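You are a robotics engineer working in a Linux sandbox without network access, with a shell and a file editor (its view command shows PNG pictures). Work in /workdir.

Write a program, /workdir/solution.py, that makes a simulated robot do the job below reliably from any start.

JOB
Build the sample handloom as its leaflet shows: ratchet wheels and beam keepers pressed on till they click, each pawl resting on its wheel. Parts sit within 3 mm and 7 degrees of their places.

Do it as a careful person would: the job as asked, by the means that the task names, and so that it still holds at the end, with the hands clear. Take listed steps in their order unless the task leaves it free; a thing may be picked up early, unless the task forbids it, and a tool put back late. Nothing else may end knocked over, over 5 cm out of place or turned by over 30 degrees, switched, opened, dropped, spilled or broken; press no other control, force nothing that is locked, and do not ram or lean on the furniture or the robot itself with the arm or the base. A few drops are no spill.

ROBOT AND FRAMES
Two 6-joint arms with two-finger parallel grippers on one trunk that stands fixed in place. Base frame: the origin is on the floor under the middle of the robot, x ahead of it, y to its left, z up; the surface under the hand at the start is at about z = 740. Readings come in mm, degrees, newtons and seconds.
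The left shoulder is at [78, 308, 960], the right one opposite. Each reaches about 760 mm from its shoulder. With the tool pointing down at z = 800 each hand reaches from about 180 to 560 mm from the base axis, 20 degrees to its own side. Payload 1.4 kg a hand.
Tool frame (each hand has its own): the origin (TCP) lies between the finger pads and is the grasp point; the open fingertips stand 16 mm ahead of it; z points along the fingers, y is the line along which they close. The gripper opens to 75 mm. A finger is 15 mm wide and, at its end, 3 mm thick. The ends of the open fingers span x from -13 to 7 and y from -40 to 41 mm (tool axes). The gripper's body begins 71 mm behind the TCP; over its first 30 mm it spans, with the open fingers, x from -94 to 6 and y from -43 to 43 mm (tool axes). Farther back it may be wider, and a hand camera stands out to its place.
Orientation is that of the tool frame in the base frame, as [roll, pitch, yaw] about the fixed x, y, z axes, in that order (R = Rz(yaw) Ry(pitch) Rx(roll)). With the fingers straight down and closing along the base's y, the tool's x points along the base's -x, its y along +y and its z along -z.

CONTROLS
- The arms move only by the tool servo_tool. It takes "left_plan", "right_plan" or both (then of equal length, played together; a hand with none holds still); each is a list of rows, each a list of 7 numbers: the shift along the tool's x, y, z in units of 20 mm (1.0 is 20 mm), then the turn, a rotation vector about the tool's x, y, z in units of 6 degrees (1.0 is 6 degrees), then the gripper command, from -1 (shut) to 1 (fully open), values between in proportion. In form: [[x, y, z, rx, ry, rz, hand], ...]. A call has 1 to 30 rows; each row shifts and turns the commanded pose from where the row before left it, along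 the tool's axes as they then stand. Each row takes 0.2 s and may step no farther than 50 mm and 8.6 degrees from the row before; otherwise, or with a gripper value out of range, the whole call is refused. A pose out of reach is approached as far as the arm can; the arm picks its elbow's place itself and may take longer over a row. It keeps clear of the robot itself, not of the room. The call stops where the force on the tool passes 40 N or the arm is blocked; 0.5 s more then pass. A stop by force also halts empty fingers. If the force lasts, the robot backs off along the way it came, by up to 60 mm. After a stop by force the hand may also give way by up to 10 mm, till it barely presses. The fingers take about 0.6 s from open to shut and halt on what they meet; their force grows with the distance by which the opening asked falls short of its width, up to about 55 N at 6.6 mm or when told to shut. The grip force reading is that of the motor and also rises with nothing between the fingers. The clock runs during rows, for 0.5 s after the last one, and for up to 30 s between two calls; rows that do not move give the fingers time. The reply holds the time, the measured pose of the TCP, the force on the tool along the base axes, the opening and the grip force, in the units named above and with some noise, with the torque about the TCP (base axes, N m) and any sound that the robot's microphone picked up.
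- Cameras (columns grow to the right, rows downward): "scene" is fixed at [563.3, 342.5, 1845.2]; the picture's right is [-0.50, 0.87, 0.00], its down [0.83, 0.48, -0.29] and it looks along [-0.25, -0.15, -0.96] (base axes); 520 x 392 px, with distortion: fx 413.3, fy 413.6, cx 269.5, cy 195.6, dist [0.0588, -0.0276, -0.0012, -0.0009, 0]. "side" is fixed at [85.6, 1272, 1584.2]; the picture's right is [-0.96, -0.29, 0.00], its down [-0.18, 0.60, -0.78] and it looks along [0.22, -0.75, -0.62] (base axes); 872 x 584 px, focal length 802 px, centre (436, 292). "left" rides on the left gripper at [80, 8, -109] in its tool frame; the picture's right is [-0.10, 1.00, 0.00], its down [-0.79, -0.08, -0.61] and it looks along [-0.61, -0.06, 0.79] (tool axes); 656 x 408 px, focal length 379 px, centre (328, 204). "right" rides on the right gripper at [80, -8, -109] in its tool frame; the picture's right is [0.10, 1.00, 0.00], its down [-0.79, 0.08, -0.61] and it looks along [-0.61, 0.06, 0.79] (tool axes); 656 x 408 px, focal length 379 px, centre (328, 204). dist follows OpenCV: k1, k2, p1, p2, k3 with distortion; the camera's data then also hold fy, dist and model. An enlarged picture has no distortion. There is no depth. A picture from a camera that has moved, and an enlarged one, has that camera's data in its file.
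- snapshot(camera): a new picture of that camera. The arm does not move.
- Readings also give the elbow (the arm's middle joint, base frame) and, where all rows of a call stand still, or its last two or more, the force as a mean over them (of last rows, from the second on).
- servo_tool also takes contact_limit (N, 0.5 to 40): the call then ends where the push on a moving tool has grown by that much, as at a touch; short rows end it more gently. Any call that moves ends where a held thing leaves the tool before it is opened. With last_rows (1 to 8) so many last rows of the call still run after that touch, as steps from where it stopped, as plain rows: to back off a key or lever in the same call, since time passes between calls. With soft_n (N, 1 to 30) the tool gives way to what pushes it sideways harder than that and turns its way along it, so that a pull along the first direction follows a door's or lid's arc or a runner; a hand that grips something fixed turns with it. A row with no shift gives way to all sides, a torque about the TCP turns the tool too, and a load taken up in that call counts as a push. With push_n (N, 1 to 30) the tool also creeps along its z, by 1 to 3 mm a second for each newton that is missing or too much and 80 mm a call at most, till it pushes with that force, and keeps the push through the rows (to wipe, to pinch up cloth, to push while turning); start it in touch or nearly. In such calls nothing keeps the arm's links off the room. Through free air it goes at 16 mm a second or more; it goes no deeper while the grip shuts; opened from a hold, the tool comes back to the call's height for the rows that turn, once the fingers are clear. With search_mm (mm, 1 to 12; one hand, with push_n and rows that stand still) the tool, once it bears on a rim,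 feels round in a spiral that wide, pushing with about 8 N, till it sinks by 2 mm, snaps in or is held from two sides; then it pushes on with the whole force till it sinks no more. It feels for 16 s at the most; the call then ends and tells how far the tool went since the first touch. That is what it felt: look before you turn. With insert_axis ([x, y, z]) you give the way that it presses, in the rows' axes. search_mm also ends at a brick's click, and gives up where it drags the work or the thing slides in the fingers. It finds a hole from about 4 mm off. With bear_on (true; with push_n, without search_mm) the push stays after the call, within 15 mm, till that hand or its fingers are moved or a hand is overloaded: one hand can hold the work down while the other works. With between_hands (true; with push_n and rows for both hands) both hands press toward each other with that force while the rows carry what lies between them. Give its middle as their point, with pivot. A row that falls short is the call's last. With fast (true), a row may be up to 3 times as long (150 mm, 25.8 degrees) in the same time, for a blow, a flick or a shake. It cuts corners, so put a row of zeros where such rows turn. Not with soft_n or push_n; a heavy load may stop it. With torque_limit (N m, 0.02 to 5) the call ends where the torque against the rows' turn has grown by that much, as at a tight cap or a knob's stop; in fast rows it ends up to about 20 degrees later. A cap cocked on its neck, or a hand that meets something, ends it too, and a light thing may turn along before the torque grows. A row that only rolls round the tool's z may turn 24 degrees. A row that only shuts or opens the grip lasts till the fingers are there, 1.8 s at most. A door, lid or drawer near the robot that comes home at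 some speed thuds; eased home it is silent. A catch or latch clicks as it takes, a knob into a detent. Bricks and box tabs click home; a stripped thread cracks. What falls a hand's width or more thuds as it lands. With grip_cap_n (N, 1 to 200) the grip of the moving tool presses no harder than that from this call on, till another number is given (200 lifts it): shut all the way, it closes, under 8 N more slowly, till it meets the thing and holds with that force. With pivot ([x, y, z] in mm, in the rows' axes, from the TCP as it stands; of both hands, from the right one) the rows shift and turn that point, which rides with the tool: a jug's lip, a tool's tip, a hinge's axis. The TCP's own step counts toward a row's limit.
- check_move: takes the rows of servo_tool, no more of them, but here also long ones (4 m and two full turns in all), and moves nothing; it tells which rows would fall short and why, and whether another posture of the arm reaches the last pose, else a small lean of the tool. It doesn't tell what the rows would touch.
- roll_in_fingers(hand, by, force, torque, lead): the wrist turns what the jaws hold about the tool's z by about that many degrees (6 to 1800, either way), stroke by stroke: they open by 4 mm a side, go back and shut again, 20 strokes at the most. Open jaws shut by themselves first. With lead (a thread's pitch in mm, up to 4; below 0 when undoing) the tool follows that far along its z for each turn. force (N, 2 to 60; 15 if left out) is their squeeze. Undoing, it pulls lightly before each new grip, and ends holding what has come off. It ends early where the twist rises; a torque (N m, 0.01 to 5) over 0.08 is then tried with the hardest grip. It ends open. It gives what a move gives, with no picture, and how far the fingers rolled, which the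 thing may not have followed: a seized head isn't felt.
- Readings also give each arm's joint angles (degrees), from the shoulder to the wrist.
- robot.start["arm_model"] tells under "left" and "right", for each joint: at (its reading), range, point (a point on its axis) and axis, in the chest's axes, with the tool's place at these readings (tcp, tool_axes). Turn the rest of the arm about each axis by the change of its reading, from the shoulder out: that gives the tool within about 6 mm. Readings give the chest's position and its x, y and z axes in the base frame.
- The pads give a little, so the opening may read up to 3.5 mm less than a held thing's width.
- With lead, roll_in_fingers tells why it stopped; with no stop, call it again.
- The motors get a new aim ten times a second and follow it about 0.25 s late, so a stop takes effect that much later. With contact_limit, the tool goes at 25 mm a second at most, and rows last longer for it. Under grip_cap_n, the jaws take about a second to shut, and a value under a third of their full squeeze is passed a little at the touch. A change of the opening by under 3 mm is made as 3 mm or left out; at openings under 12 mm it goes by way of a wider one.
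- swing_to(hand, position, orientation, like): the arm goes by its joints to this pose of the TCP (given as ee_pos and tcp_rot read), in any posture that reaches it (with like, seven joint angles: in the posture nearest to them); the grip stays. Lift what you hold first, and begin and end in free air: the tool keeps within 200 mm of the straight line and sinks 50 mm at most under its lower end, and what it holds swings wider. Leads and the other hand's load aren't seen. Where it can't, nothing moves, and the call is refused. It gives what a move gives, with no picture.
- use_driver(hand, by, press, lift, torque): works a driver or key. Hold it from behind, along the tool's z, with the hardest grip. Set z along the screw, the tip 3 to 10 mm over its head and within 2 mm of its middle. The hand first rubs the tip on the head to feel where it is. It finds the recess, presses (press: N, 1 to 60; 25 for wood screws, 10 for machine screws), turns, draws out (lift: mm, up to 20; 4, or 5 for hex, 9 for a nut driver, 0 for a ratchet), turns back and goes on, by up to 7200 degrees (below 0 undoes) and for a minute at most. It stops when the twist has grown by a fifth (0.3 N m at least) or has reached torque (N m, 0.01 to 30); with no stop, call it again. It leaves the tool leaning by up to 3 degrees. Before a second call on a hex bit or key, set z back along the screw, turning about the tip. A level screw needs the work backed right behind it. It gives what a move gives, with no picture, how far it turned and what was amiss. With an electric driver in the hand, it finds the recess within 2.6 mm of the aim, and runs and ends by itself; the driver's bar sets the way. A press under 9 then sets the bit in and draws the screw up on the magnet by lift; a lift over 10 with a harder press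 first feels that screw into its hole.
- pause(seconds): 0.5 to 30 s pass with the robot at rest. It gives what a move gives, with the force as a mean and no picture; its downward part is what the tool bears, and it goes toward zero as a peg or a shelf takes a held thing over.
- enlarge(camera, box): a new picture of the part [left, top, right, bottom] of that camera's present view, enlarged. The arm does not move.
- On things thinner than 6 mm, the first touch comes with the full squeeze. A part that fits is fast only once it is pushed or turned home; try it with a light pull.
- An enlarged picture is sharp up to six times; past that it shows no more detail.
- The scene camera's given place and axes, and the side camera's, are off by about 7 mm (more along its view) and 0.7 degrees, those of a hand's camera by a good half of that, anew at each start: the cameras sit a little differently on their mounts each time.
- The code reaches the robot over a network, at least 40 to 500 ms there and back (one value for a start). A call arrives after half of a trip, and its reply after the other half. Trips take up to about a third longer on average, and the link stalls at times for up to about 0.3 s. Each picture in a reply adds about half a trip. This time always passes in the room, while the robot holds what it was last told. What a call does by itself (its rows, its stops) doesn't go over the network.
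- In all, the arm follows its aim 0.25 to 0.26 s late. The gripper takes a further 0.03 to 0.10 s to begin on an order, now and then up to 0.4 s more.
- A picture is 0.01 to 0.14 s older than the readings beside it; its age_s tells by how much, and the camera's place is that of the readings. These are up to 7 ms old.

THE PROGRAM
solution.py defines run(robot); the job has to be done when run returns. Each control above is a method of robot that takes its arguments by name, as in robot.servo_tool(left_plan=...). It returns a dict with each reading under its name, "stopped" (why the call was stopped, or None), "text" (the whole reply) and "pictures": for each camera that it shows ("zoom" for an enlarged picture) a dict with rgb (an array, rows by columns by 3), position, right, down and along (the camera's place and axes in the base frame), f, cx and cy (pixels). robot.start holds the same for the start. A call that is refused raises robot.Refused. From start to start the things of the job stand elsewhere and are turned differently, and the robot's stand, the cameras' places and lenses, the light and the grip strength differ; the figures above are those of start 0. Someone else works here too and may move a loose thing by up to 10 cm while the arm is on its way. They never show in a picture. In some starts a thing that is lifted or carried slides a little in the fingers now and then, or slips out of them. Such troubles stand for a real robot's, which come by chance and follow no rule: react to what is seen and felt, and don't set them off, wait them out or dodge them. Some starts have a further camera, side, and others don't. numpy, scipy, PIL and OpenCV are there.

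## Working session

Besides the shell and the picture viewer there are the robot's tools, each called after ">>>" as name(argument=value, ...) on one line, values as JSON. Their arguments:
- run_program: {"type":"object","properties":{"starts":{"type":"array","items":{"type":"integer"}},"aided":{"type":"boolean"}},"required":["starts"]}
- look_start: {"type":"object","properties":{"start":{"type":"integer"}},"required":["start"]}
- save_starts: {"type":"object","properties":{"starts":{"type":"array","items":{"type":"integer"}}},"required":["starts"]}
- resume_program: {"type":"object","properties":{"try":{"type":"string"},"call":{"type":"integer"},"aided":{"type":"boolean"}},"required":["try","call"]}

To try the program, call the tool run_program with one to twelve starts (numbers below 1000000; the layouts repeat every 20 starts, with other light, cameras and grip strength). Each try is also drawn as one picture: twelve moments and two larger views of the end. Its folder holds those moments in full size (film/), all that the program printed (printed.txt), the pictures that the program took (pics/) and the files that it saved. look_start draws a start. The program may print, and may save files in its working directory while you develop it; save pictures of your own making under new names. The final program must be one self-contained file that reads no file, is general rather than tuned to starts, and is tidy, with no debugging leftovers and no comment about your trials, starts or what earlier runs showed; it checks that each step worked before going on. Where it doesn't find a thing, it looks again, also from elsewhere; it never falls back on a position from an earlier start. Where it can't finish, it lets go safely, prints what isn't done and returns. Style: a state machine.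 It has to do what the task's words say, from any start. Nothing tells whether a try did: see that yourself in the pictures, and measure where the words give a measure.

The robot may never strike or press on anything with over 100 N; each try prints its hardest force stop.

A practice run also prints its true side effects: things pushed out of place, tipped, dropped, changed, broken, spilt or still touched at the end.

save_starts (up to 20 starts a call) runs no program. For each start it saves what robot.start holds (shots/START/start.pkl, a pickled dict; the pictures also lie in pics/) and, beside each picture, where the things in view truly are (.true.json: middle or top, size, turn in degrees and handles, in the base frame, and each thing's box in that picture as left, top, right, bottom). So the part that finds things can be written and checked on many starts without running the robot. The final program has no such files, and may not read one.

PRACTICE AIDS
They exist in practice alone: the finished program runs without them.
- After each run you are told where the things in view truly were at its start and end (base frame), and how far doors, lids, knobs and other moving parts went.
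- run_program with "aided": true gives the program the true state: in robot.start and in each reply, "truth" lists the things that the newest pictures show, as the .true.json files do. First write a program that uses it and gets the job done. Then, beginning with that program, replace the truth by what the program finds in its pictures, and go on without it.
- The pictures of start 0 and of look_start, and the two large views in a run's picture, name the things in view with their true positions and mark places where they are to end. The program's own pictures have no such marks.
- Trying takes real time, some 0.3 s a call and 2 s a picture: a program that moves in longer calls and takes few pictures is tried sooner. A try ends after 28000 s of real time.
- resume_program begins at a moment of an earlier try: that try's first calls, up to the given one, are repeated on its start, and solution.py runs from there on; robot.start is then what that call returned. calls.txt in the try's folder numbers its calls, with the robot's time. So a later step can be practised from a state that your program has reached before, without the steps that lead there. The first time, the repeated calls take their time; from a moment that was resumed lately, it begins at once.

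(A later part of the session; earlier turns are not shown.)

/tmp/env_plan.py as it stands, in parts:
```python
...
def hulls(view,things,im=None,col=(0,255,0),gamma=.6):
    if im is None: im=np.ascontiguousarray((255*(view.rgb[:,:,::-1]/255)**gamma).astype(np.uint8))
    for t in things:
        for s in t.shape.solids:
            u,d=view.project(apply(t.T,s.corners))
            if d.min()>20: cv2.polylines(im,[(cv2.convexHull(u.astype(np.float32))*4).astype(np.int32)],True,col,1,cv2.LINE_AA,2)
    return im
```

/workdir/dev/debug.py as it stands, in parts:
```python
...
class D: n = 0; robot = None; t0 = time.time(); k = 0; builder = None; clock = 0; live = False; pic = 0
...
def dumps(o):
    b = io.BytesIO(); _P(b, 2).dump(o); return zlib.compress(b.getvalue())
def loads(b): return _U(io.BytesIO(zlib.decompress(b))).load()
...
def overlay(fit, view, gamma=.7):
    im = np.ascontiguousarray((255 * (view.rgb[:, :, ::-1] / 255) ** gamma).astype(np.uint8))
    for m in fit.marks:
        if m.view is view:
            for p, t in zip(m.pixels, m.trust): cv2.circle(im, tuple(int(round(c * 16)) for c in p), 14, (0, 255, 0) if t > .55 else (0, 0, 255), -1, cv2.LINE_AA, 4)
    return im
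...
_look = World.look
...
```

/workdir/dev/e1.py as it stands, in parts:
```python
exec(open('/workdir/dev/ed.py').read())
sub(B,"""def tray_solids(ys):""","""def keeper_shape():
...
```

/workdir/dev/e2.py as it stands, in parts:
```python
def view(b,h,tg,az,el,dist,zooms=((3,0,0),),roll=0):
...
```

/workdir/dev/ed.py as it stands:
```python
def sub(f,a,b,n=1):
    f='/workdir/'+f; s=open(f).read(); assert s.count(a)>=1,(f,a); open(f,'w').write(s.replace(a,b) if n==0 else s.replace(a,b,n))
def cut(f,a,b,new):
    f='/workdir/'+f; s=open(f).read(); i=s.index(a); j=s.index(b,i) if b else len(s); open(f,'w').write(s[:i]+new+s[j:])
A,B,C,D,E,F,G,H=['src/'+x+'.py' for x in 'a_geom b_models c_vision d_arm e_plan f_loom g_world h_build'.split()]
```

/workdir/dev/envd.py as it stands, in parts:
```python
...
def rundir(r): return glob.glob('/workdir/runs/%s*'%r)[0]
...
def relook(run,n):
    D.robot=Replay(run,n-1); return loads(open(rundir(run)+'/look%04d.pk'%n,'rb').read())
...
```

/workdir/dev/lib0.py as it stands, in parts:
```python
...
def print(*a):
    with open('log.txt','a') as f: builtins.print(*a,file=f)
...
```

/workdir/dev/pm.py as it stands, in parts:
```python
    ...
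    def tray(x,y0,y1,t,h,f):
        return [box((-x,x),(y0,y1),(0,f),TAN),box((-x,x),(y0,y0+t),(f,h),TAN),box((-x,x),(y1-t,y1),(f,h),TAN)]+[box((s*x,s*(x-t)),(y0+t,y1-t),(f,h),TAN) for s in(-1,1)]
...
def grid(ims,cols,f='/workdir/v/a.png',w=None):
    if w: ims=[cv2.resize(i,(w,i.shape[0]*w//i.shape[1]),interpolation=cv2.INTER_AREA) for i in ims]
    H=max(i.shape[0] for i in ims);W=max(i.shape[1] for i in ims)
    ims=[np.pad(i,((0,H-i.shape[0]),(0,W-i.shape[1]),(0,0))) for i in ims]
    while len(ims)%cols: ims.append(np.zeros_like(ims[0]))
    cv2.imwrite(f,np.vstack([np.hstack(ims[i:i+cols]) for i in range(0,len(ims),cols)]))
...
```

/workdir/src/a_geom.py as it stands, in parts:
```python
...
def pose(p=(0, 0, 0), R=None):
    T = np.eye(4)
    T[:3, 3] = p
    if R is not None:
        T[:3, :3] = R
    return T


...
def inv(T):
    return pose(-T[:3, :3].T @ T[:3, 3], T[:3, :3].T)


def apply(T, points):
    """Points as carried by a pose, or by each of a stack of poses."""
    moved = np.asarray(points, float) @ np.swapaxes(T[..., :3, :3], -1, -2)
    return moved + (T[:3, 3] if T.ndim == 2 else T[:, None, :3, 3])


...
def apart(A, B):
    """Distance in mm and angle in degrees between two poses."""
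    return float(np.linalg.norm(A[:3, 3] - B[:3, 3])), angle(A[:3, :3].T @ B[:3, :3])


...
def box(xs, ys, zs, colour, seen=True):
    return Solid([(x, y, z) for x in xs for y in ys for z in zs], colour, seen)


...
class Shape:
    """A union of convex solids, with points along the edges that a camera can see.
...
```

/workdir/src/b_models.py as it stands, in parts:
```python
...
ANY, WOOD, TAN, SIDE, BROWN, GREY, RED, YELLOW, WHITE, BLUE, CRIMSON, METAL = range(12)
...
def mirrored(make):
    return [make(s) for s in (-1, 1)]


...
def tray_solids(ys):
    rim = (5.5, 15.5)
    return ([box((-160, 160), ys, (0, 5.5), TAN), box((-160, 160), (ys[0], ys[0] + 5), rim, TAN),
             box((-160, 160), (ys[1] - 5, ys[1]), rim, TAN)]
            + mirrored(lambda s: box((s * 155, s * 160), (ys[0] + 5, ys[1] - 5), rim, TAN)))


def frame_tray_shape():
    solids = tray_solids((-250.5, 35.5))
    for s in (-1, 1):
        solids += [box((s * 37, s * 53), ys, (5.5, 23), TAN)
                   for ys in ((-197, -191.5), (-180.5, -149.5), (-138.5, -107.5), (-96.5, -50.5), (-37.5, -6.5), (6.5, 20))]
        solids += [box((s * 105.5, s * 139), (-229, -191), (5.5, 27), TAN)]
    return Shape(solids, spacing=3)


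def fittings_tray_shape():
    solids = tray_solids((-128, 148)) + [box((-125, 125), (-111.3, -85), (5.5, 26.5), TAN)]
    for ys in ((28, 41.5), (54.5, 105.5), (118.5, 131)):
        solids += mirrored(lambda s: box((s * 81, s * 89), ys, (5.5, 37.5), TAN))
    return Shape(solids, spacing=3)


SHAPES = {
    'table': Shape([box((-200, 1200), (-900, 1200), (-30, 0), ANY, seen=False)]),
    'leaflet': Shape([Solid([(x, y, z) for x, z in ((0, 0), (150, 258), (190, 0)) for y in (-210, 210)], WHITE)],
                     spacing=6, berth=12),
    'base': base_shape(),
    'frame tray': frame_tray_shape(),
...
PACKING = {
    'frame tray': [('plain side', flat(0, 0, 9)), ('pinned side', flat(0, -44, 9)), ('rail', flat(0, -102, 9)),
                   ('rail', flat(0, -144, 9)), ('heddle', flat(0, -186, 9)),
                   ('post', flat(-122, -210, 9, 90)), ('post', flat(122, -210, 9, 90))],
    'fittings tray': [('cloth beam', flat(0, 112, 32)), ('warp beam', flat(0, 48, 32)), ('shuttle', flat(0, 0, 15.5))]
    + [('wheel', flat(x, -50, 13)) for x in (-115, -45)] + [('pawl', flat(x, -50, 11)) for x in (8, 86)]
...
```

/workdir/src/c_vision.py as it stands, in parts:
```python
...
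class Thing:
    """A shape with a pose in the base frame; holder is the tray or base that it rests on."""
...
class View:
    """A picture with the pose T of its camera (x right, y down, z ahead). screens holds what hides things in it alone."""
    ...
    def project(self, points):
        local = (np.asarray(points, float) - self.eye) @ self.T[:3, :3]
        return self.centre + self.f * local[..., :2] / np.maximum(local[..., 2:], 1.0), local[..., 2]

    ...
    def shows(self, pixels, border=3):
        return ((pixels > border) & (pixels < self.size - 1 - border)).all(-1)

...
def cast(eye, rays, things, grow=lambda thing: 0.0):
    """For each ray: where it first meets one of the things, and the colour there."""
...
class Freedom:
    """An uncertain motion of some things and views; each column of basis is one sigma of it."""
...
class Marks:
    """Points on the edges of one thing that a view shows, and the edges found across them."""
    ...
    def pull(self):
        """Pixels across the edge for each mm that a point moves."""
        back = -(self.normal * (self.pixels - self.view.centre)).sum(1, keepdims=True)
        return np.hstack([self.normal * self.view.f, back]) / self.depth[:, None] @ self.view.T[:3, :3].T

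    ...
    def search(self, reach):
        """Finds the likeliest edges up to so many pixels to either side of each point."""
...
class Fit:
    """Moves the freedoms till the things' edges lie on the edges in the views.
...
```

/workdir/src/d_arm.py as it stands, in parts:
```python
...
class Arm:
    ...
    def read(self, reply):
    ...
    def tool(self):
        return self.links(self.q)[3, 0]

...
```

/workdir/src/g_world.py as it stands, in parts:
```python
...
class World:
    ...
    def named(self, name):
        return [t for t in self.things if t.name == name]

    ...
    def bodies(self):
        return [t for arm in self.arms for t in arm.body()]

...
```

```bash
cd /workdir && cat > dev/t.py <<'E'
exec(open('/workdir/dev/envd.py').read())
D.quiet=True
out=[]
for run in ('051_start73','051_start79','051_start95','051_start89','051_start72','051_start77','051_start86','051_start96'):
    ns=[int(os.path.basename(f)[4:8]) for f in sorted(glob.glob(rundir(run)+'/look*.pk'))]
    best=[]
    for n in ns[-45:]:
        w,a,k=relook(run,n); arm=a[0]; tray=w.named('fittings tray')[0]
        if k.get('close'): continue
        eye=arm.tool@arm.mount
        v=View(D.robot.start['pictures'][arm.name],eye)
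        P=apply(tray.T,[(x,y,15) for x in(-160,-85,85,160) for y in (-98,30,130,148)]); px,d=v.project(P)
        vis=v.shows(px)&(cast(v.eye,P-v.eye,[t for t in w.things if t is not tray]+w.bodies())[0]>.99)
        if vis.sum()>=10: best.append((vis.sum()-d.mean()/200,n))
    for _,n in sorted(best)[::-1][:3]:
        w,a,k=relook(run,n); fit=_look(w,*a,**k); tray=w.named('fittings tray')[0]; v=fit.marks[0].view
        I=inv(tray.T); sc=[Thing(t.name,t.shape,I@t.T) for t in w.things+w.bodies() if t is not tray]
        v.T=I@v.T; v.screens=sc; out.append(v); print(run,n,v.eye,'%.2f'%fit.support[tray])
open('/workdir/dev/trayviews.pk','wb').write(dumps(out))
E
python3 dev/t.py
```

```text
051_start96 1888 [-50.4 444.4 322.6] 0.75
```

```bash
cd /workdir && sed -i 's/ns\[-45:\]/ns[40:]/; s/vis.sum()>=10/vis.sum()>=7 and vis.reshape(4,4)[:,2:].sum()>=3/' dev/t.py && python3 dev/t.py
```

```text
051_start73 1471 [-173.2   10.6  114.1] 0.73
051_start73 1458 [-193.     5.9  118.4] 0.61
051_start73 1454 [-195.1   11.   120. ] 0.59
051_start79 1205 [  26.5 -255.7  200.1] 0.77
051_start79 917 [-56.3 175.8 191. ] 0.70
051_start79 991 [-125.2 -102.6  194.1] 0.66
051_start95 1049 [  23.6 -358.3  207.3] 0.91
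051_start95 1182 [   2.  -313.5  189.5] 0.92
051_start95 1193 [  10.7 -236.   183.2] 0.77
051_start89 1023 [ -80.9 -242.1  232.5] 0.93
051_start89 1031 [ -76.4 -224.9  244. ] 0.86
051_start89 1110 [-71.5 343.5 258.5] 0.72
051_start72 934 [ 80.4 151.  381.9] 0.85
051_start72 1249 [ 74.4 244.8 208. ] 0.73
051_start72 1054 [ 63.7 322.7 261.6] 0.76
051_start77 1151 [ -0.3 340.8 259.8] 0.72
051_start77 687 [212.1 320.  227.9] 0.66
051_start77 849 [-10.4 142.2 195.2] 0.66
051_start86 1166 [ 118.3 -234.3  153.4] 0.86
051_start86 840 [  42.2 -251.1  200.7] 0.80
051_start86 920 [-103.4  116.7  350.1] 0.79
051_start96 1497 [ -62.2 -349.5  205.1] 0.91
051_start96 1333 [-106.  -296.2  166.6] 0.93
051_start96 1366 [-107.  -294.   168.9] 0.92
```

```bash
cd /workdir && cat > dev/t.py <<'E'
exec(open('/workdir/dev/envd.py').read())
D.quiet=True
V=loads(open('/workdir/dev/trayviews.pk','rb').read())
T=Thing('t',SHAPES['fittings tray'],pose())
ims=[]
for k in (4,11,14,15,16,20):
    ims.append(hulls(V[k],[T],gamma=.8)[::-1,::-1])
cv2.imwrite('/workdir/v/a.png',np.vstack([np.hstack(ims[i:i+2]) for i in (0,2,4)]))
E
python3 dev/t.py
```

```text
(no output)
```

View /workdir/v/a.png

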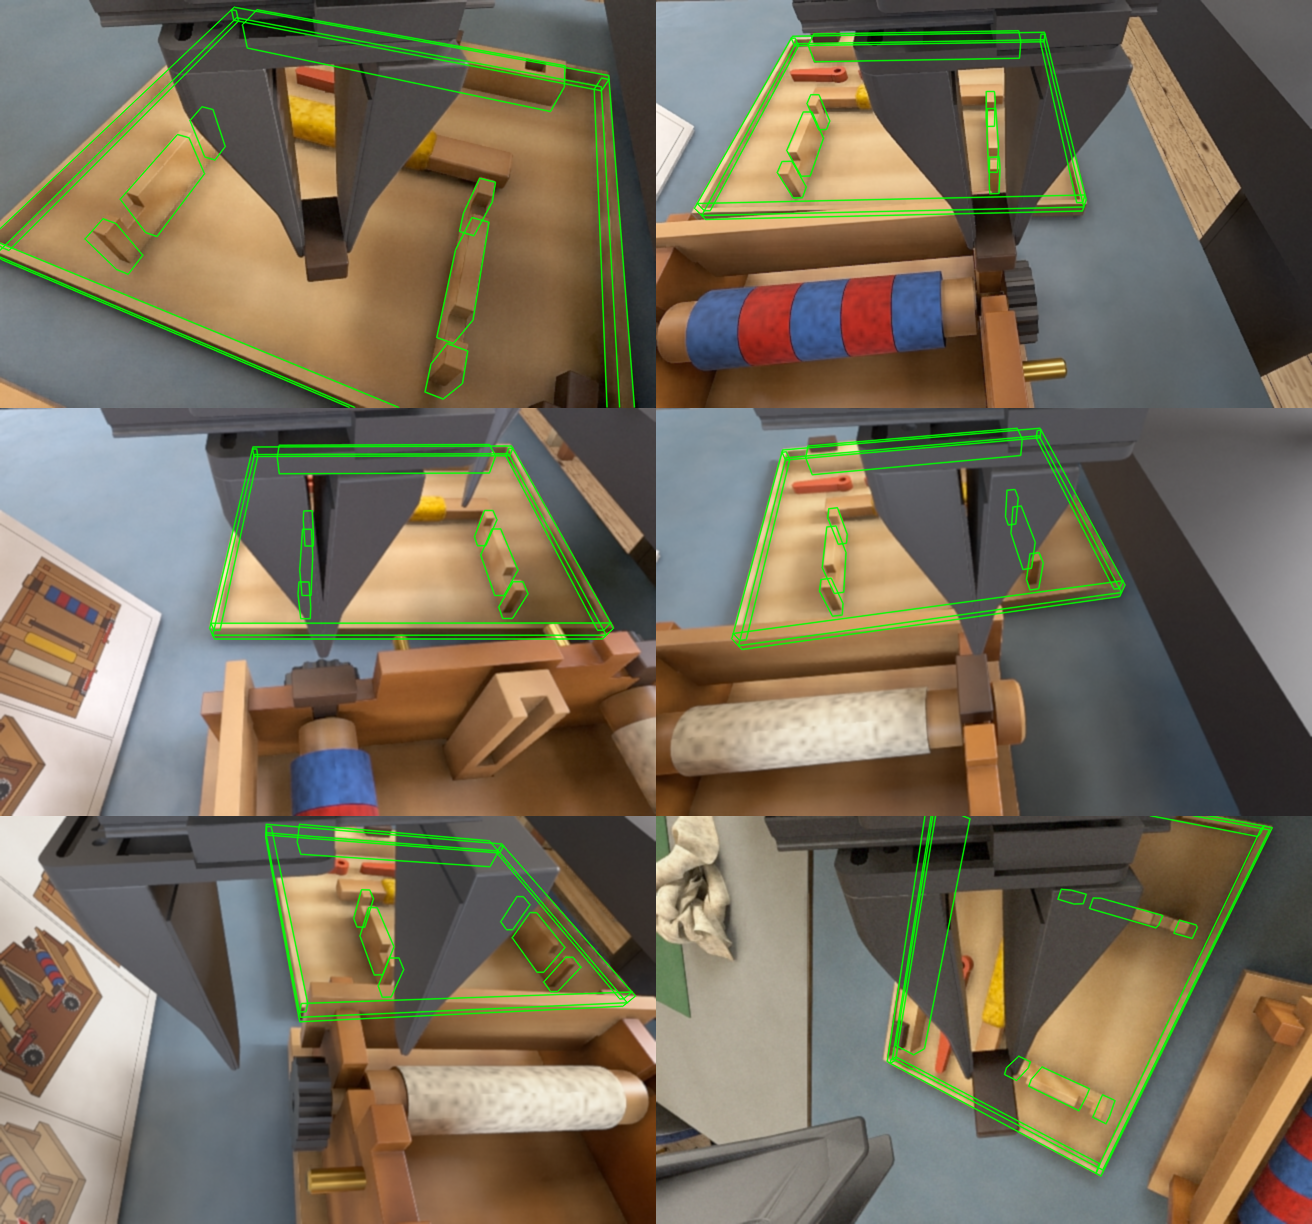

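```bash
cd /workdir && cat > dev/trayfit.py <<'E'
exec(open('/workdir/dev/envd.py').read())
D.quiet=True
V=loads(open('/workdir/dev/trayviews.pk','rb').read())
# more views: the zoomed ones of the searches
for f in sorted(glob.glob('/workdir/runs/05[01]_*/ident*.pk'))[::3]:
    D.robot=None
    s,pack,g,_=loads(open(f,'rb').read()); w=s.world; tray=w.named('fittings tray')[0]; I=inv(tray.T)
    p=apply(I,g[:3,3])
    if abs(p[0])>170 or not -10<p[1]<150: continue
    for d,png in pack:
        v=View.__new__(View); v.__dict__.update(d); v.rgb=cv2.imdecode(png,1).astype(np.float32)
        v.screens=[Thing(t.name,t.shape,I@t.T) for t in w.things+list(v.screens) if t is not tray]; v.T=I@v.T; V.append(v)
print(len(V))
P=dict(xo=160,xi=155,yo=148,yi=143,Yo=-128,Yi=-123,rim=15.5,fl=5.5,rx=125,ry0=-111.3,ry1=-85,rz=26.5,cx0=81,cx1=89,c0=30,c1=41.5,c2=54.5,c3=105.5,c4=118.5,c5=130,cz=35,sill=26)
def build(P):
    p=type('p',(),P); rim=(p.fl,p.rim)
    s=[box((-p.xo,p.xo),(p.Yo,p.yo),(0,p.fl),TAN),box((-p.xo,p.xo),(p.Yo,p.Yi),rim,TAN),box((-p.xo,p.xo),(p.yi,p.yo),rim,TAN)]+mirrored(lambda s:box((s*p.xi,s*p.xo),(p.Yi,p.yi),rim,TAN))
    s+=[box((-p.rx,p.rx),(p.ry0,p.ry1),(p.fl,p.rz),TAN)]
    s+=mirrored(lambda s:box((s*p.cx0,s*p.cx1),(p.c0,p.c5),(p.fl,p.sill),TAN))
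    for ys in ((p.c0,p.c1),(p.c2,p.c3),(p.c4,p.c5)): s+=mirrored(lambda s:box((s*p.cx0,s*p.cx1),ys,(p.sill,p.cz),TAN))
    return Shape(s,spacing=1.5)
T=Thing('t',build(P),pose())
AX=dict(x=0,rx=0,cx=0,y=1,Y=1,ry=1,c=1)
class Faces:
    def __init__(s,keys,sig): s.keys=keys; s.members=[T]; s.basis=np.eye(len(keys))*sig; s.amounts=np.zeros(len(keys)); s.sig=sig
    def speeds(s,pts):
        out=np.zeros((len(pts),3,len(s.keys)))
        cr=(np.abs(np.abs(pts[:,0])-85)<9)&(pts[:,1]>15)&(pts[:,1]<138); rk=(np.abs(pts[:,0])<130)&(pts[:,1]<-80)&(pts[:,1]>-116)
        for i,k in enumerate(s.keys):
            ax=2 if k in('rim','fl','rz','cz','sill') else 0 if k in('xo','xi','rx','cx0','cx1') else 1
            reg=np.ones(len(pts),bool) if k=='fl' else cr if k[0]=='c' or k=='sill' else rk if k in('rx','ry0','ry1','rz') else ~cr&~rk
            val=np.abs(pts[:,0]) if ax==0 else pts[:,ax]
            m=reg&(np.abs(val-P[k])<.3); out[m,ax,i]=s.sig*(np.sign(pts[m,0]) if ax==0 else 1)
        return out
    def move(s,a):
        for k,x in zip(s.keys,a): P[k]+=x*s.sig
        T.shape=build(P)
def others(v):
    out=[]
    for t in v.screens:
        if t.name in('shuttle','pawl','keeper','wheel') and any(k==t.name and apart(Q,t.T)[0]<1.0 for k,Q in PACKING['fittings tray']): out.append(t)
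    return out
for it in range(3):
    F=Faces([k for k in P if k not in('xo',)],1.2)
    for v in V: _f=Fit([v],[T],[T],[Freedom([v],(0,0,0),1.0,.25)],8,500)
    good=[v for v in V if Fit([v],[T],[T],[Freedom([v],(0,0,0),.1,.02)],1,500).support[T]>.5]
    f=Fit(good,[T],[T],[F]+[Freedom([v],(0,0,0),.7,.15) for v in good],0,500)
    print(len(good),'%.2f'%f.support[T],{k:round(float(x),1) for k,x in P.items()})
print(np.sqrt(np.diag(f.spread))[:len(F.keys)].round(2).tolist())
ims=[overlay(f,V[k],.8)[::-1,::-1] for k in (4,11,14,20)]
cv2.imwrite('/workdir/v/a.png',np.vstack([np.hstack(ims[i:i+2]) for i in (0,2)]))
E
time python3 dev/trayfit.py
```

```text
66
66 0.84 {'xo': 160.0, 'xi': 155.1, 'yo': 148.0, 'yi': 143.3, 'Yo': -128.2, 'Yi': -123.2, 'rim': 15.5, 'fl': 5.6, 'rx': 125.0, 'ry0': -111.3, 'ry1': -85.0, 'rz': 26.8, 'cx0': 81.2, 'cx1': 89.0, 'c0': 30.0, 'c1': 40.8, 'c2': 55.4, 'c3': 105.3, 'c4': 119.7, 'c5': 130.2, 'cz': 35.0, 'sill': 25.0}
66 0.85 {'xo': 160.0, 'xi': 155.1, 'yo': 148.0, 'yi': 143.3, 'Yo': -128.3, 'Yi': -123.3, 'rim': 15.5, 'fl': 5.6, 'rx': 125.0, 'ry0': -111.4, 'ry1': -85.1, 'rz': 26.8, 'cx0': 81.3, 'cx1': 89.0, 'c0': 30.0, 'c1': 40.7, 'c2': 55.3, 'c3': 105.3, 'c4': 119.7, 'c5': 130.2, 'cz': 34.9, 'sill': 24.9}
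66 0.85 {'xo': 160.0, 'xi': 155.1, 'yo': 148.0, 'yi': 143.4, 'Yo': -128.4, 'Yi': -123.4, 'rim': 15.5, 'fl': 5.6, 'rx': 125.1, 'ry0': -111.5, 'ry1': -85.2, 'rz': 26.8, 'cx0': 81.3, 'cx1': 89.0, 'c0': 30.0, 'c1': 40.7, 'c2': 55.2, 'c3': 105.3, 'c4': 119.7, 'c5': 130.3, 'cz': 34.9, 'sill': 24.9}
[0.02, 0.08, 0.08, 0.09, 0.09, 0.04, 0.04, 0.05, 0.09, 0.09, 0.05, 0.02, 0.02, 0.09, 0.09, 0.09, 0.09, 0.1, 0.09, 0.05, 0.06]
real	1m22.266s
user	1m17.753s
sys	0m4.341s
```

View /workdir/v/a.png

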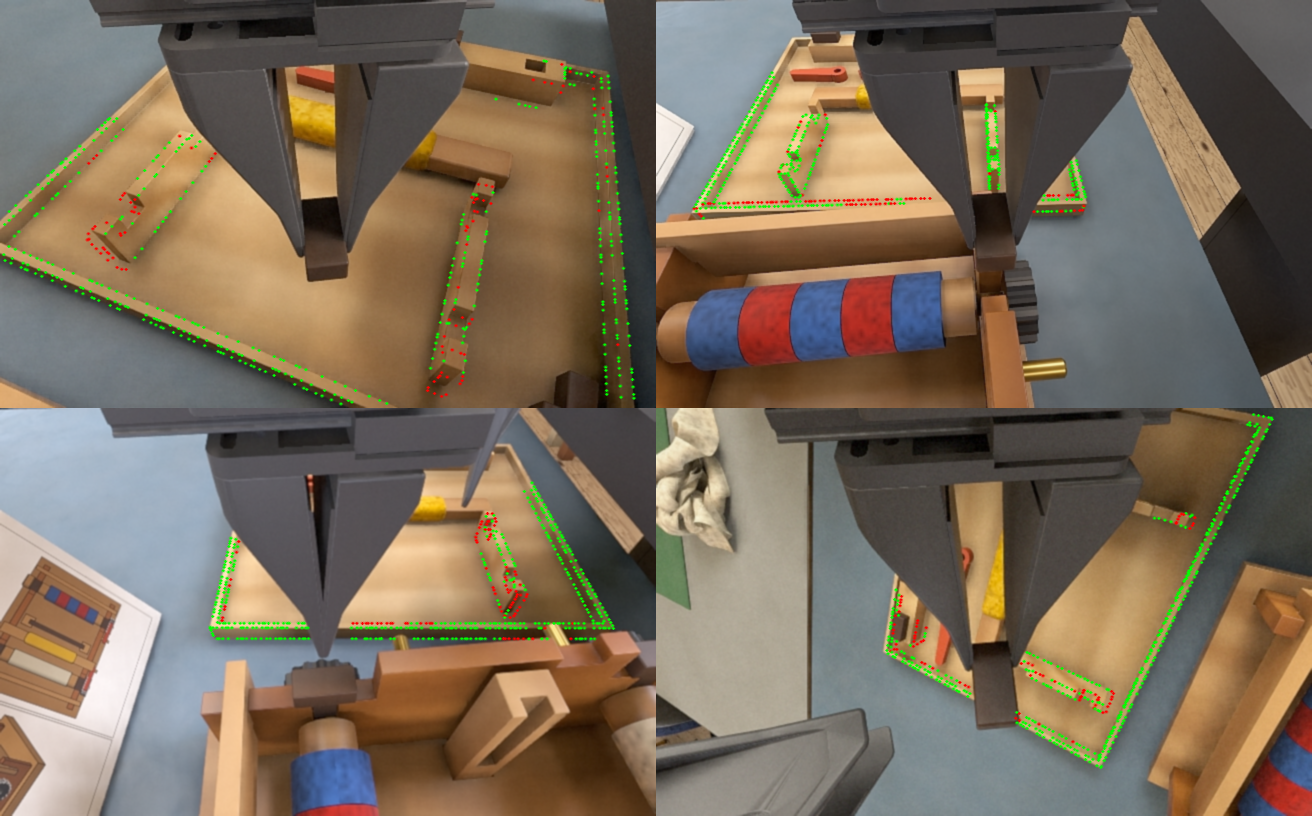

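```bash
cd /workdir && sed -i 's/c0=30,c1=41.5,c2=54.5,c3=105.5,c4=118.5,c5=130,cz=35,sill=26/c0=32.5,c1=40,c2=55.5,c3=104.5,c4=120,c5=126.5,cz=35,sill=25/; s/range(3):/range(2):/' dev/trayfit.py && cat >> dev/trayfit.py <<'E'
ims=[]
sc=sorted(good,key=lambda v:-v.f/np.linalg.norm(v.eye-(-85,80,20))*v.shows(v.project([(-85,30,20),(-85,130,20)])[0]).all()*(abs(v.eye[0]+85)>60))
for v in sc[:12:2]:
    im=overlay(f,v,.8); px=v.project([(-85,y,z) for y in(20,140) for z in(0,40)])[0]; c=px.mean(0); h=np.ptp(px,axis=0).max()/2+5
    M=np.array([[215/h,0,215-c[0]*215/h],[0,215/h,215-c[1]*215/h]]); ims.append(cv2.warpAffine(im,M,(430,430),flags=cv2.INTER_CUBIC))
cv2.imwrite('/workdir/v/a.png',np.vstack([np.hstack(ims[i:i+3]) for i in (0,3)]))
E
python3 dev/trayfit.py
```

```text
66
66 0.84 {'xo': 160.0, 'xi': 155.1, 'yo': 148.0, 'yi': 143.3, 'Yo': -128.1, 'Yi': -123.1, 'rim': 15.4, 'fl': 5.6, 'rx': 125.0, 'ry0': -111.3, 'ry1': -85.0, 'rz': 26.8, 'cx0': 81.2, 'cx1': 88.9, 'c0': 30.3, 'c1': 41.0, 'c2': 55.5, 'c3': 105.5, 'c4': 119.8, 'c5': 126.0, 'cz': 35.2, 'sill': 25.1}
66 0.84 {'xo': 160.0, 'xi': 155.1, 'yo': 148.1, 'yi': 143.4, 'Yo': -128.2, 'Yi': -123.2, 'rim': 15.4, 'fl': 5.6, 'rx': 125.0, 'ry0': -111.4, 'ry1': -85.1, 'rz': 26.8, 'cx0': 81.2, 'cx1': 88.9, 'c0': 30.3, 'c1': 41.0, 'c2': 55.5, 'c3': 105.5, 'c4': 119.9, 'c5': 126.1, 'cz': 35.2, 'sill': 25.1}
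[0.02, 0.08, 0.08, 0.09, 0.09, 0.04, 0.04, 0.05, 0.09, 0.09, 0.05, 0.02, 0.02, 0.09, 0.09, 0.09, 0.09, 0.09, 0.09, 0.05, 0.06]
```

View /workdir/v/a.png

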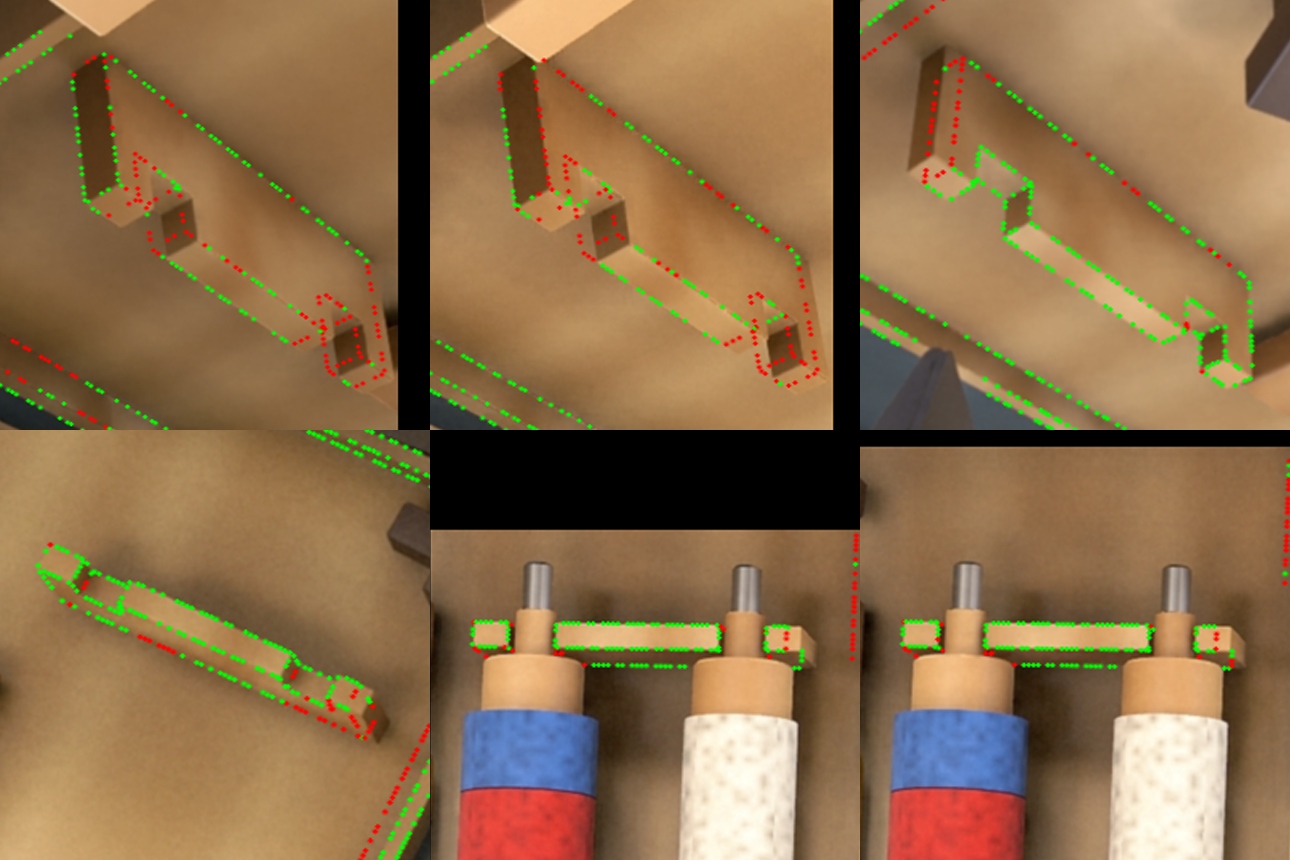

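```bash
cd /workdir && sed -i 's/c0=32.5,c1=40,c2=55.5,c3=104.5,c4=120,c5=126.5/c0=30,c1=40.8,c2=55.2,c3=104.8,c4=119.2,c5=130/; s/yo=148,yi=143/yo=152,yi=147/; s/(0,0,0),1.0,.25)\],8,500/(0,0,0),2.0,.3)],24,500/' dev/trayfit.py && python3 dev/trayfit.py
```

```text
66
66 0.93 {'xo': 160.0, 'xi': 155.1, 'yo': 151.9, 'yi': 147.2, 'Yo': -128.1, 'Yi': -123.1, 'rim': 15.4, 'fl': 5.6, 'rx': 125.0, 'ry0': -111.3, 'ry1': -85.0, 'rz': 26.8, 'cx0': 81.2, 'cx1': 88.9, 'c0': 30.1, 'c1': 40.8, 'c2': 55.2, 'c3': 104.8, 'c4': 119.1, 'c5': 129.8, 'cz': 35.3, 'sill': 25.3}
66 0.93 {'xo': 160.0, 'xi': 155.1, 'yo': 151.9, 'yi': 147.2, 'Yo': -128.1, 'Yi': -123.2, 'rim': 15.4, 'fl': 5.6, 'rx': 125.0, 'ry0': -111.3, 'ry1': -85.0, 'rz': 26.8, 'cx0': 81.3, 'cx1': 88.9, 'c0': 30.1, 'c1': 40.8, 'c2': 55.2, 'c3': 104.9, 'c4': 119.1, 'c5': 129.8, 'cz': 35.3, 'sill': 25.3}
[0.02, 0.08, 0.08, 0.09, 0.09, 0.04, 0.04, 0.05, 0.09, 0.09, 0.05, 0.02, 0.02, 0.08, 0.09, 0.09, 0.09, 0.09, 0.08, 0.04, 0.06]
```

View /workdir/v/a.png

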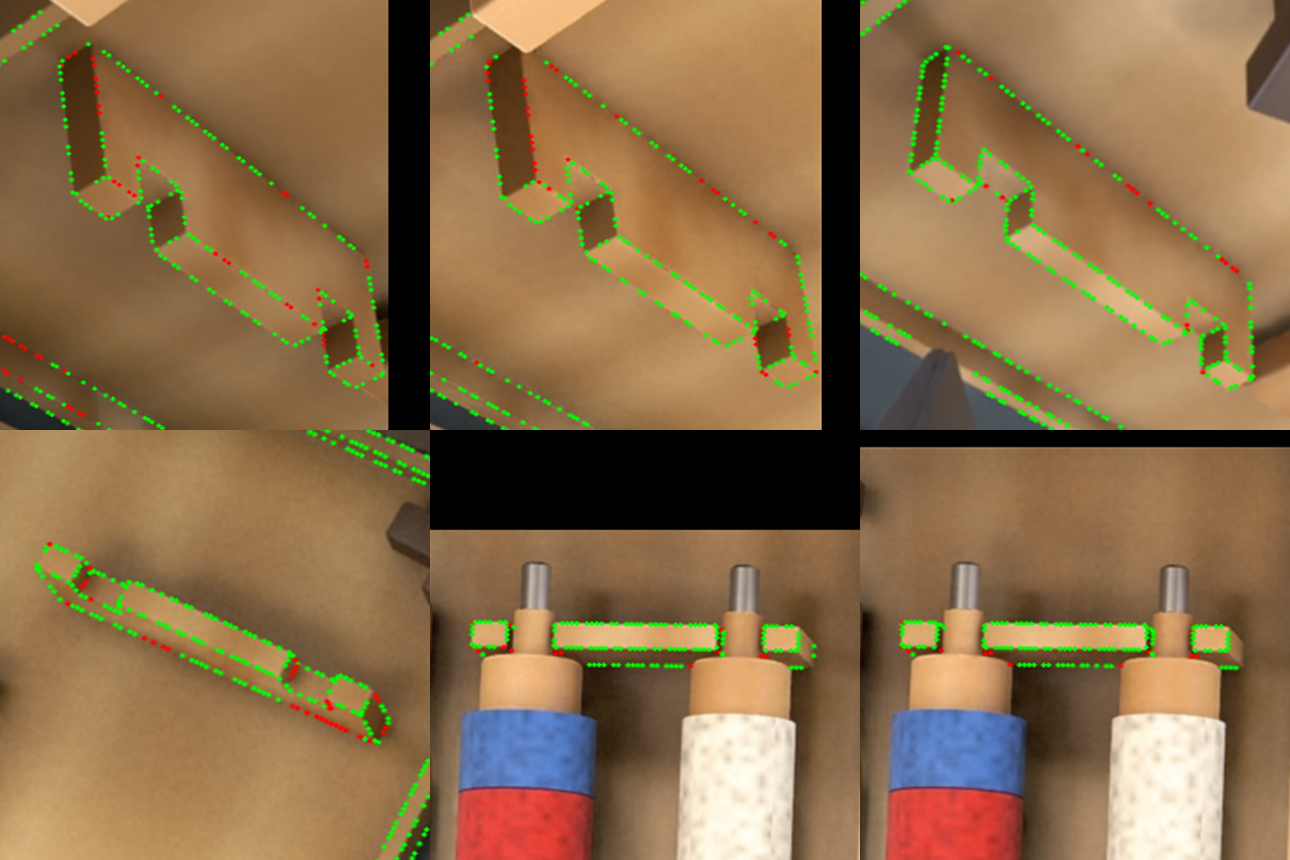

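```bash
cd /workdir && python3 - <<'E'
exec(open('/workdir/dev/ed.py').read())
sub(B,"""    solids = tray_solids((-128, 148)) + [box((-125, 125), (-111.3, -85), (5.5, 26.5), TAN)]
    for ys in ((28, 41.5), (54.5, 105.5), (118.5, 131)):
        solids += mirrored(lambda s: box((s * 81, s * 89), ys, (5.5, 37.5), TAN))
""","""    solids = tray_solids((-128, 152)) + [box((-125, 125), (-111.3, -85), (5.5, 26.7), TAN)]
    for ys, top in (((30, 40.8), 35.3), ((40.8, 55.2), 25.3), ((55.2, 104.8), 35.3), ((104.8, 119.2), 25.3), ((119.2, 130), 35.3)):
        solids += mirrored(lambda s: box((s * 81, s * 89), ys, (5.5, top), TAN))
""")
E
cat > dev/faces.py <<'E'
exec(open('/workdir/dev/envd.py').read())
import collections
D.quiet=True
H=collections.defaultdict(lambda:np.zeros(65)); N=collections.Counter(); grid=np.linspace(-8,8,65)
def upd(w):
    pass
rng=np.random.default_rng(0)
for run in ('051_start73','051_start95','051_start72','051_start77','051_start96'):
    ns=[int(os.path.basename(f)[4:8]) for f in sorted(glob.glob(rundir(run)+'/look*.pk'))]
    for n in ns[::3]:
        w,a,k=relook(run,n); fit=_look(w,*a,**k)
        for m in fit.marks:
            if len(m.points)<20 or (m.trust>.55).mean()<.55: continue
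            t=m.thing; m2=Marks(m.view,t,m.scene,500)
            if not len(m2.points): continue
            m2.search(np.clip(8*m2.view.f/m2.depth,5,60)); L=apply(inv(t.T),m2.points); pull=m2.pull()@t.T[:3,:3]
            for ax in range(3):
                vals=np.unique(np.round(np.concatenate([s.corners[:,ax] for s in t.shape.solids if len(s.corners)==8]+[[999]]),1))
                ok=np.abs(pull[:,ax])>.6*np.linalg.norm(pull,axis=1)
                for v in vals:
                    i=np.flatnonzero(ok&(np.abs(L[:,ax]-v)<.11))
                    if len(i):
                        mm=m2.offsets[i]/pull[i,ax][:,None]; wd=(1.3*m2.noise[i]/np.abs(pull[i,ax]))[:,None,None]
                        H[t.name,ax,v]+=(m2.weights[i][:,:,None]*np.exp(-.5*((mm[:,:,None]-grid)/wd)**2)).max(1).sum(0); N[t.name,ax,v]+=len(i)
for k in sorted(H):
    if N[k]<60: continue
    h=H[k]/N[k]; p=h.argmax()
    if abs(grid[p])>.6 or h[32]<.2: print(k[0],'xyz'[k[1]],k[2],'n',N[k],'at0 %.2f peak %.2f at %.2f'%(h[32],h[p],grid[p]))
E
time python3 dev/faces.py; sed -n 30,70p src/b_models.py
```

```text
base x -145.5 n 250 at0 0.44 peak 0.54 at -0.75
base z -22.0 n 1480 at0 0.25 peak 0.62 at 2.50
base z -14.0 n 257 at0 0.22 peak 0.29 at -1.25
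frame tray y -197.0 n 973 at0 0.13 peak 0.43 at -4.00
frame tray y -37.5 n 321 at0 0.19 peak 0.27 at 0.75
frame tray y 6.5 n 455 at0 0.16 peak 0.19 at 5.75
frame tray y 35.5 n 810 at0 0.54 peak 0.69 at -5.25
heddle x -52.0 n 346 at0 0.42 peak 0.60 at 7.75
heddle x 52.0 n 212 at0 0.42 peak 0.46 at -5.25
heddle z 12.5 n 382 at0 0.20 peak 0.53 at 2.50
heddle z 77.3 n 569 at0 0.45 peak 0.68 at -0.75
    deep = (-14, 0)
    solids = [box((-160, 160), (-105, 105), (-22, -14), WOOD), box((-160, 160), (-53.5, 53.5), deep, WOOD)]
    for s in (-1, 1):
        solids += [box((-160, 160), (s * 91.5, s * 105), deep, WOOD), box((-160, 160), (s * 74.5, s * 78.5), deep, WOOD)]
        solids += mirrored(lambda t: box((t * 145.5, t * 160), (s * 78.5, s * 91.5), deep, WOOD))
        solids += mirrored(lambda t: box((t * 12.5, t * 160), (s * 53.5, s * 74.5), deep, WOOD))
    return Shape(solids)


def comb(xs, half, lows, highs, colour):
    return [box(xs[i:i + 2], (-half, half), zs, colour) for i, zs in enumerate(zip(lows, highs))]


def side_shape(pinned):
    xs = [-145, -133.6, -122.4, -91.6, -78.4, -60, -46.5, -23.5, 60, 78.4, 91.6, 122.4, 133.6, 145]
    tops = [80, 62, 80, 48.6, 80, 105, 97, 105, 80, 48.6, 80, 62, 80]
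    pins = mirrored(lambda s: rod((s * 42, 0, 83.7), Y, (-25.5, -6), 3.8, METAL)) if pinned else []
    return Shape(comb(xs, 6, [0] * 13, tops, SIDE) + pins)


def beam_shape(yarn):
    """x runs from the steel stub to the knob."""
    core = [((-110, -94.8), 4, METAL), ((-94.8, 92.6), 6, WOOD), ((-77.5, 77.5), 15, WOOD), ((92.6, 107.6), 16.9, WOOD)]
    return Shape([rod(ORIGIN, X, *piece) for piece in core + yarn])


def wheel_shape():
    """Its flanks mirror whatever is near, so only the toothed rims of its faces are looked for."""
    rim = [turn(Z, 22.5 * k + a) @ (r, 0, 0) for k in range(16) for a, r in ((-8, 20), (-2.5, 22), (2.5, 22), (8, 20))]
    body = Solid([turn(Z, 22.5 * k) @ (21, 0, z) for k in range(16) for z in (-6.9, 6.9)], METAL, seen=False)
    face = Solid([turn(Z, 45 * k) @ (16, 0, z) for k in range(8) for z in (-7, 7)], GREY, seen=False)
    lines = [(a + z * Z, b + z * Z) for a, b in zip(rim, rim[1:] + rim[:1]) for z in (-7, 7)]
    return Shape([body, face], mirrored(lambda s: ((0, 0, 7 * s), Z, 4.6)), lines, spacing=1.5)


def pawl_shape():
    """The origin is the middle of the hole; x runs to the tip."""
    shank = Solid([(x, s * y, z) for x, y in ((4, 7.5), (52, 4.8), (54.7, 0)) for s in (-1, 1) for z in (-5, 5)], RED)
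    return Shape([rod(ORIGIN, Z, (-5, 5), 9, RED), shank], holes=mirrored(lambda s: ((0, 0, 5 * s), Z, 4.3)), spacing=1.5)


real	4m59.229s
user	4m53.575s
sys	0m4.256s
```

```bash
cd /workdir && python3 - <<'E'
exec(open('/workdir/dev/ed.py').read())
sub(B,"""    solids = [box((-160, 160), (-105, 105), (-22, -14), WOOD), box((-160, 160), (-53.5, 53.5), deep, WOOD)]
""","""    solids = [box((-150, 150), (-95, 95), (-22, -19.5), ANY, seen=False), box((-160, 160), (-105, 105), (-19.5, -14), WOOD),
              box((-160, 160), (-53.5, 53.5), deep, WOOD)]
""")
sub(B,"((-197, -191.5),","((-201, -191.5),")
E
cat > dev/t.py <<'E'
exec(open('/workdir/dev/envd.py').read())
D.quiet=True
ims=[]
for run,n in (('051_start98',811),('051_start79',1256),('051_start73',230),('051_start72',400)):
    n=min((int(os.path.basename(f)[4:8]) for f in glob.glob(rundir(run)+'/look*.pk')),key=lambda x:abs(x-n))
    w,a,k=relook(run,n); fit=_look(w,*a,**k); print(run,n,{t.name:(round(float(fit.support[t]),2),fit.count[t]) for t in w.holders})
    ims.append(overlay(fit,fit.marks[0].view)[::-1,::-1])
cv2.imwrite('/workdir/v/a.png',np.vstack([np.hstack(ims[i:i+2]) for i in (0,2)]))
E
python3 dev/t.py; sed -n 250,345p src/c_vision.py
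```

```text
051_start98 811 {'fittings tray': (0.8, 156), 'base': (0.0, 0), 'frame tray': (0.0, 0)}
051_start79 1256 {'fittings tray': (0.9, 93), 'base': (0.94, 123), 'frame tray': (0.0, 0)}
051_start73 270 {'fittings tray': (0.96, 303), 'base': (0.88, 358), 'frame tray': (0.92, 243)}
051_start72 397 {'fittings tray': (0.0, 0), 'base': (1.0, 87), 'frame tray': (0.74, 159)}
    half = int(1.25 * np.linalg.norm(corners, axis=1).max() / cell) + 4
    level = centre[2] + corners[:, 2].mean()
    steps = [cell * np.arange(-n, n + 1) for n in (np.array(span) / cell).astype(int) + half]
    points = np.stack(np.broadcast_arrays(centre[0] + steps[0], centre[1] + steps[1][:, None], level), -1)
    pixels, depth = view.project(points)
    seen = view.shows(pixels) & (depth > 40)
    seen[seen] = cast(view.eye, points[seen] - view.eye, screens, lambda t: max(t.shape.fringe, 0))[0] > 1
    rgb = view.sample(pixels)
    colours = {s.colour for shape, _ in group for s in shape.solids} - {ANY, METAL}
    votes = {c: ((vote(rgb, c) - 0.4) * seen).astype(np.float32) for c in colours}
    found = []
    for yaw in yaws:
        labels = stencil(group, flat(*centre, yaw), view.eye, level, cell, half)
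        rim = cv2.dilate(labels, np.ones((3, 3), np.uint8), iterations=3) * (labels == 0)
        score, total = 0.0, 0.0
        for colour in colours:
            for sign, cells in ((1, labels == colour), (-2, rim == colour)):
                if cells.any():
                    kernel = cells.astype(np.float32) * np.float32(sign / math.sqrt(cells.sum()))
                    score, total = score + cv2.matchTemplate(votes[colour], kernel, cv2.TM_CCORR), total + np.abs(kernel).sum()
        peaks = np.argwhere(score >= cv2.dilate(score, np.ones((7, 7), np.uint8)))
        for i, j in peaks[np.argsort(-score[tuple(peaks.T)])[:count]]:
            found.append((2 * score[i, j] / total, flat(*points[i + half, j + half, :2], centre[2], yaw)))
    best = []
    for score, T in sorted(found, key=lambda f: -f[0]):
        if len(best) < count and all(apart(T, other)[0] > 6 * cell or apart(T, other)[1] > 40 for _, other in best):
            best.append((score, T))
    return best


class Clues:
    """What a view shows that the known things don't account for, as maps on a grid of cell pixels:
    one for the edges of each direction, and one for each colour."""

    WAYS, UNSEEN = 12, 0.25

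    def __init__(self, view, known, shape, centre, span):
        """The shape will be sought up to span mm from centre."""
        self.view, self.shape, self.centre = view, shape, centre
        self.pixel, depth = view.project(centre)
        self.scale = view.f / depth
        self.cell = cell = max(2, round(self.scale * shape.reach / 45))
        x, y = (cv2.Sobel(view.rgb, cv2.CV_32F, k, 1 - k, scale=0.25) for k in (1, 0))
        cosine, sine = (x * x - y * y).sum(2), 2 * (x * y).sum(2)
        sharp = np.clip((np.hypot(cosine, sine) ** 0.5 / (view.rgb.mean(2) + 30) - 0.06) / 0.1, 0, 1)
        ways = np.arctan2(sine, cosine)
        for marks in (Marks(view, thing, known, 9999) for thing in known):
            for ends in (marks.pixels[:, None] + marks.tangent[:, None] * [[-3], [3]]).round().astype(np.int32):
                cv2.line(sharp, *ends.tolist(), self.UNSEEN / 2, 5)
        near = np.ones((2 * cell + 1, 2 * cell + 1), np.uint8)
        maps = [cv2.dilate(sharp * np.clip(4 * np.cos(ways - 2 * math.pi * k / self.WAYS) - 2.6, 0, 1), near)[::cell, ::cell]
                for k in range(self.WAYS)]
        maps += [vote(view.rgb[::cell, ::cell], colour) for colour in range(len(PALETTE))]
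        pixels = np.dstack(np.meshgrid(*[np.arange(0, n, cell) for n in view.size]))
        screens = [t for t in known + view.screens if t.name not in FLOORS and t.name != 'table']
        hidden = np.isfinite(cast(view.eye, view.rays(pixels.reshape(-1, 2)), screens, lambda t: t.shape.fringe)[0])
        maps = np.where(hidden.reshape(pixels.shape[:2]), self.UNSEEN, maps).astype(np.float32)
        self.span, extent = (int(size * self.scale / cell) + 1 for size in (span, 2 * shape.reach))
        self.edge = self.span + extent + int(np.abs(self.pixel - np.clip(self.pixel, 0, view.size)).max() / cell) + 2
        self.maps = np.pad(maps, [(0, 0), (self.edge,) * 2, (self.edge,) * 2])

    def pattern(self, T):
        """The maps and the cells in which the shape shows at the pose T, each with its weight."""
        view, shape, eye = self.view, self.shape, apply(inv(T), self.view.eye)
        points, tangents = shape.outline(eye)
        rng = np.random.default_rng(0)
        some = rng.permutation(len(points))[:150]
        some = some[shape.hit(eye, points[some] - eye, -0.1)[0] > 0.997]
        rims = view.project(apply(T, points[some]))[0]
        dx, dy = (view.project(apply(T, points[some] + tangents[some]))[0] - rims).T
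        ways = (np.arctan2(dx, -dy) * self.WAYS / math.pi).round().astype(int) % self.WAYS
        inner = rng.uniform(shape.low, shape.high, (60, 3))
        at, solids = shape.hit(eye, inner - eye, -1.0)
        colours = np.array([s.colour for s in shape.solids])[solids]
        keep = np.isfinite(at) & (colours != METAL)
        cells = np.vstack([rims, view.project(apply(T, inner[keep]))[0]]) / self.cell
        weights = np.r_[np.full(len(ways), 0.65 / max(len(ways), 1)), np.full(keep.sum(), 0.35 / max(keep.sum(), 1))]
        return np.r_[ways, self.WAYS + colours[keep]], cells.round().astype(int), weights.astype(np.float32)

    def cells(self, points):
        """Where some points lie in a chart."""
        shifts = (self.view.project(points)[0] - self.pixel) / self.cell
        return tuple((shifts.round().astype(int).clip(-self.span, self.span) + self.span).T[::-1])

    def chart(self, R):
        """How well the shape shows, turned by R, with its middle in each cell round the centre."""
        ks, cells, weights = self.pattern(pose(self.centre - R @ self.shape.middle, R))
        size = 2 * self.span + 1
        return sum(weight * self.maps[k, i:i + size, j:j + size]
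                   for k, (j, i), weight in zip(ks, cells + self.edge - self.span, weights))

    def ray(self, chart):
        """The ray through the best cell of a chart."""
        shift = np.array(np.unravel_index(chart.argmax(), chart.shape)[::-1]) - self.span
        return unit(self.view.rays(self.pixel + shift * self.cell))
```

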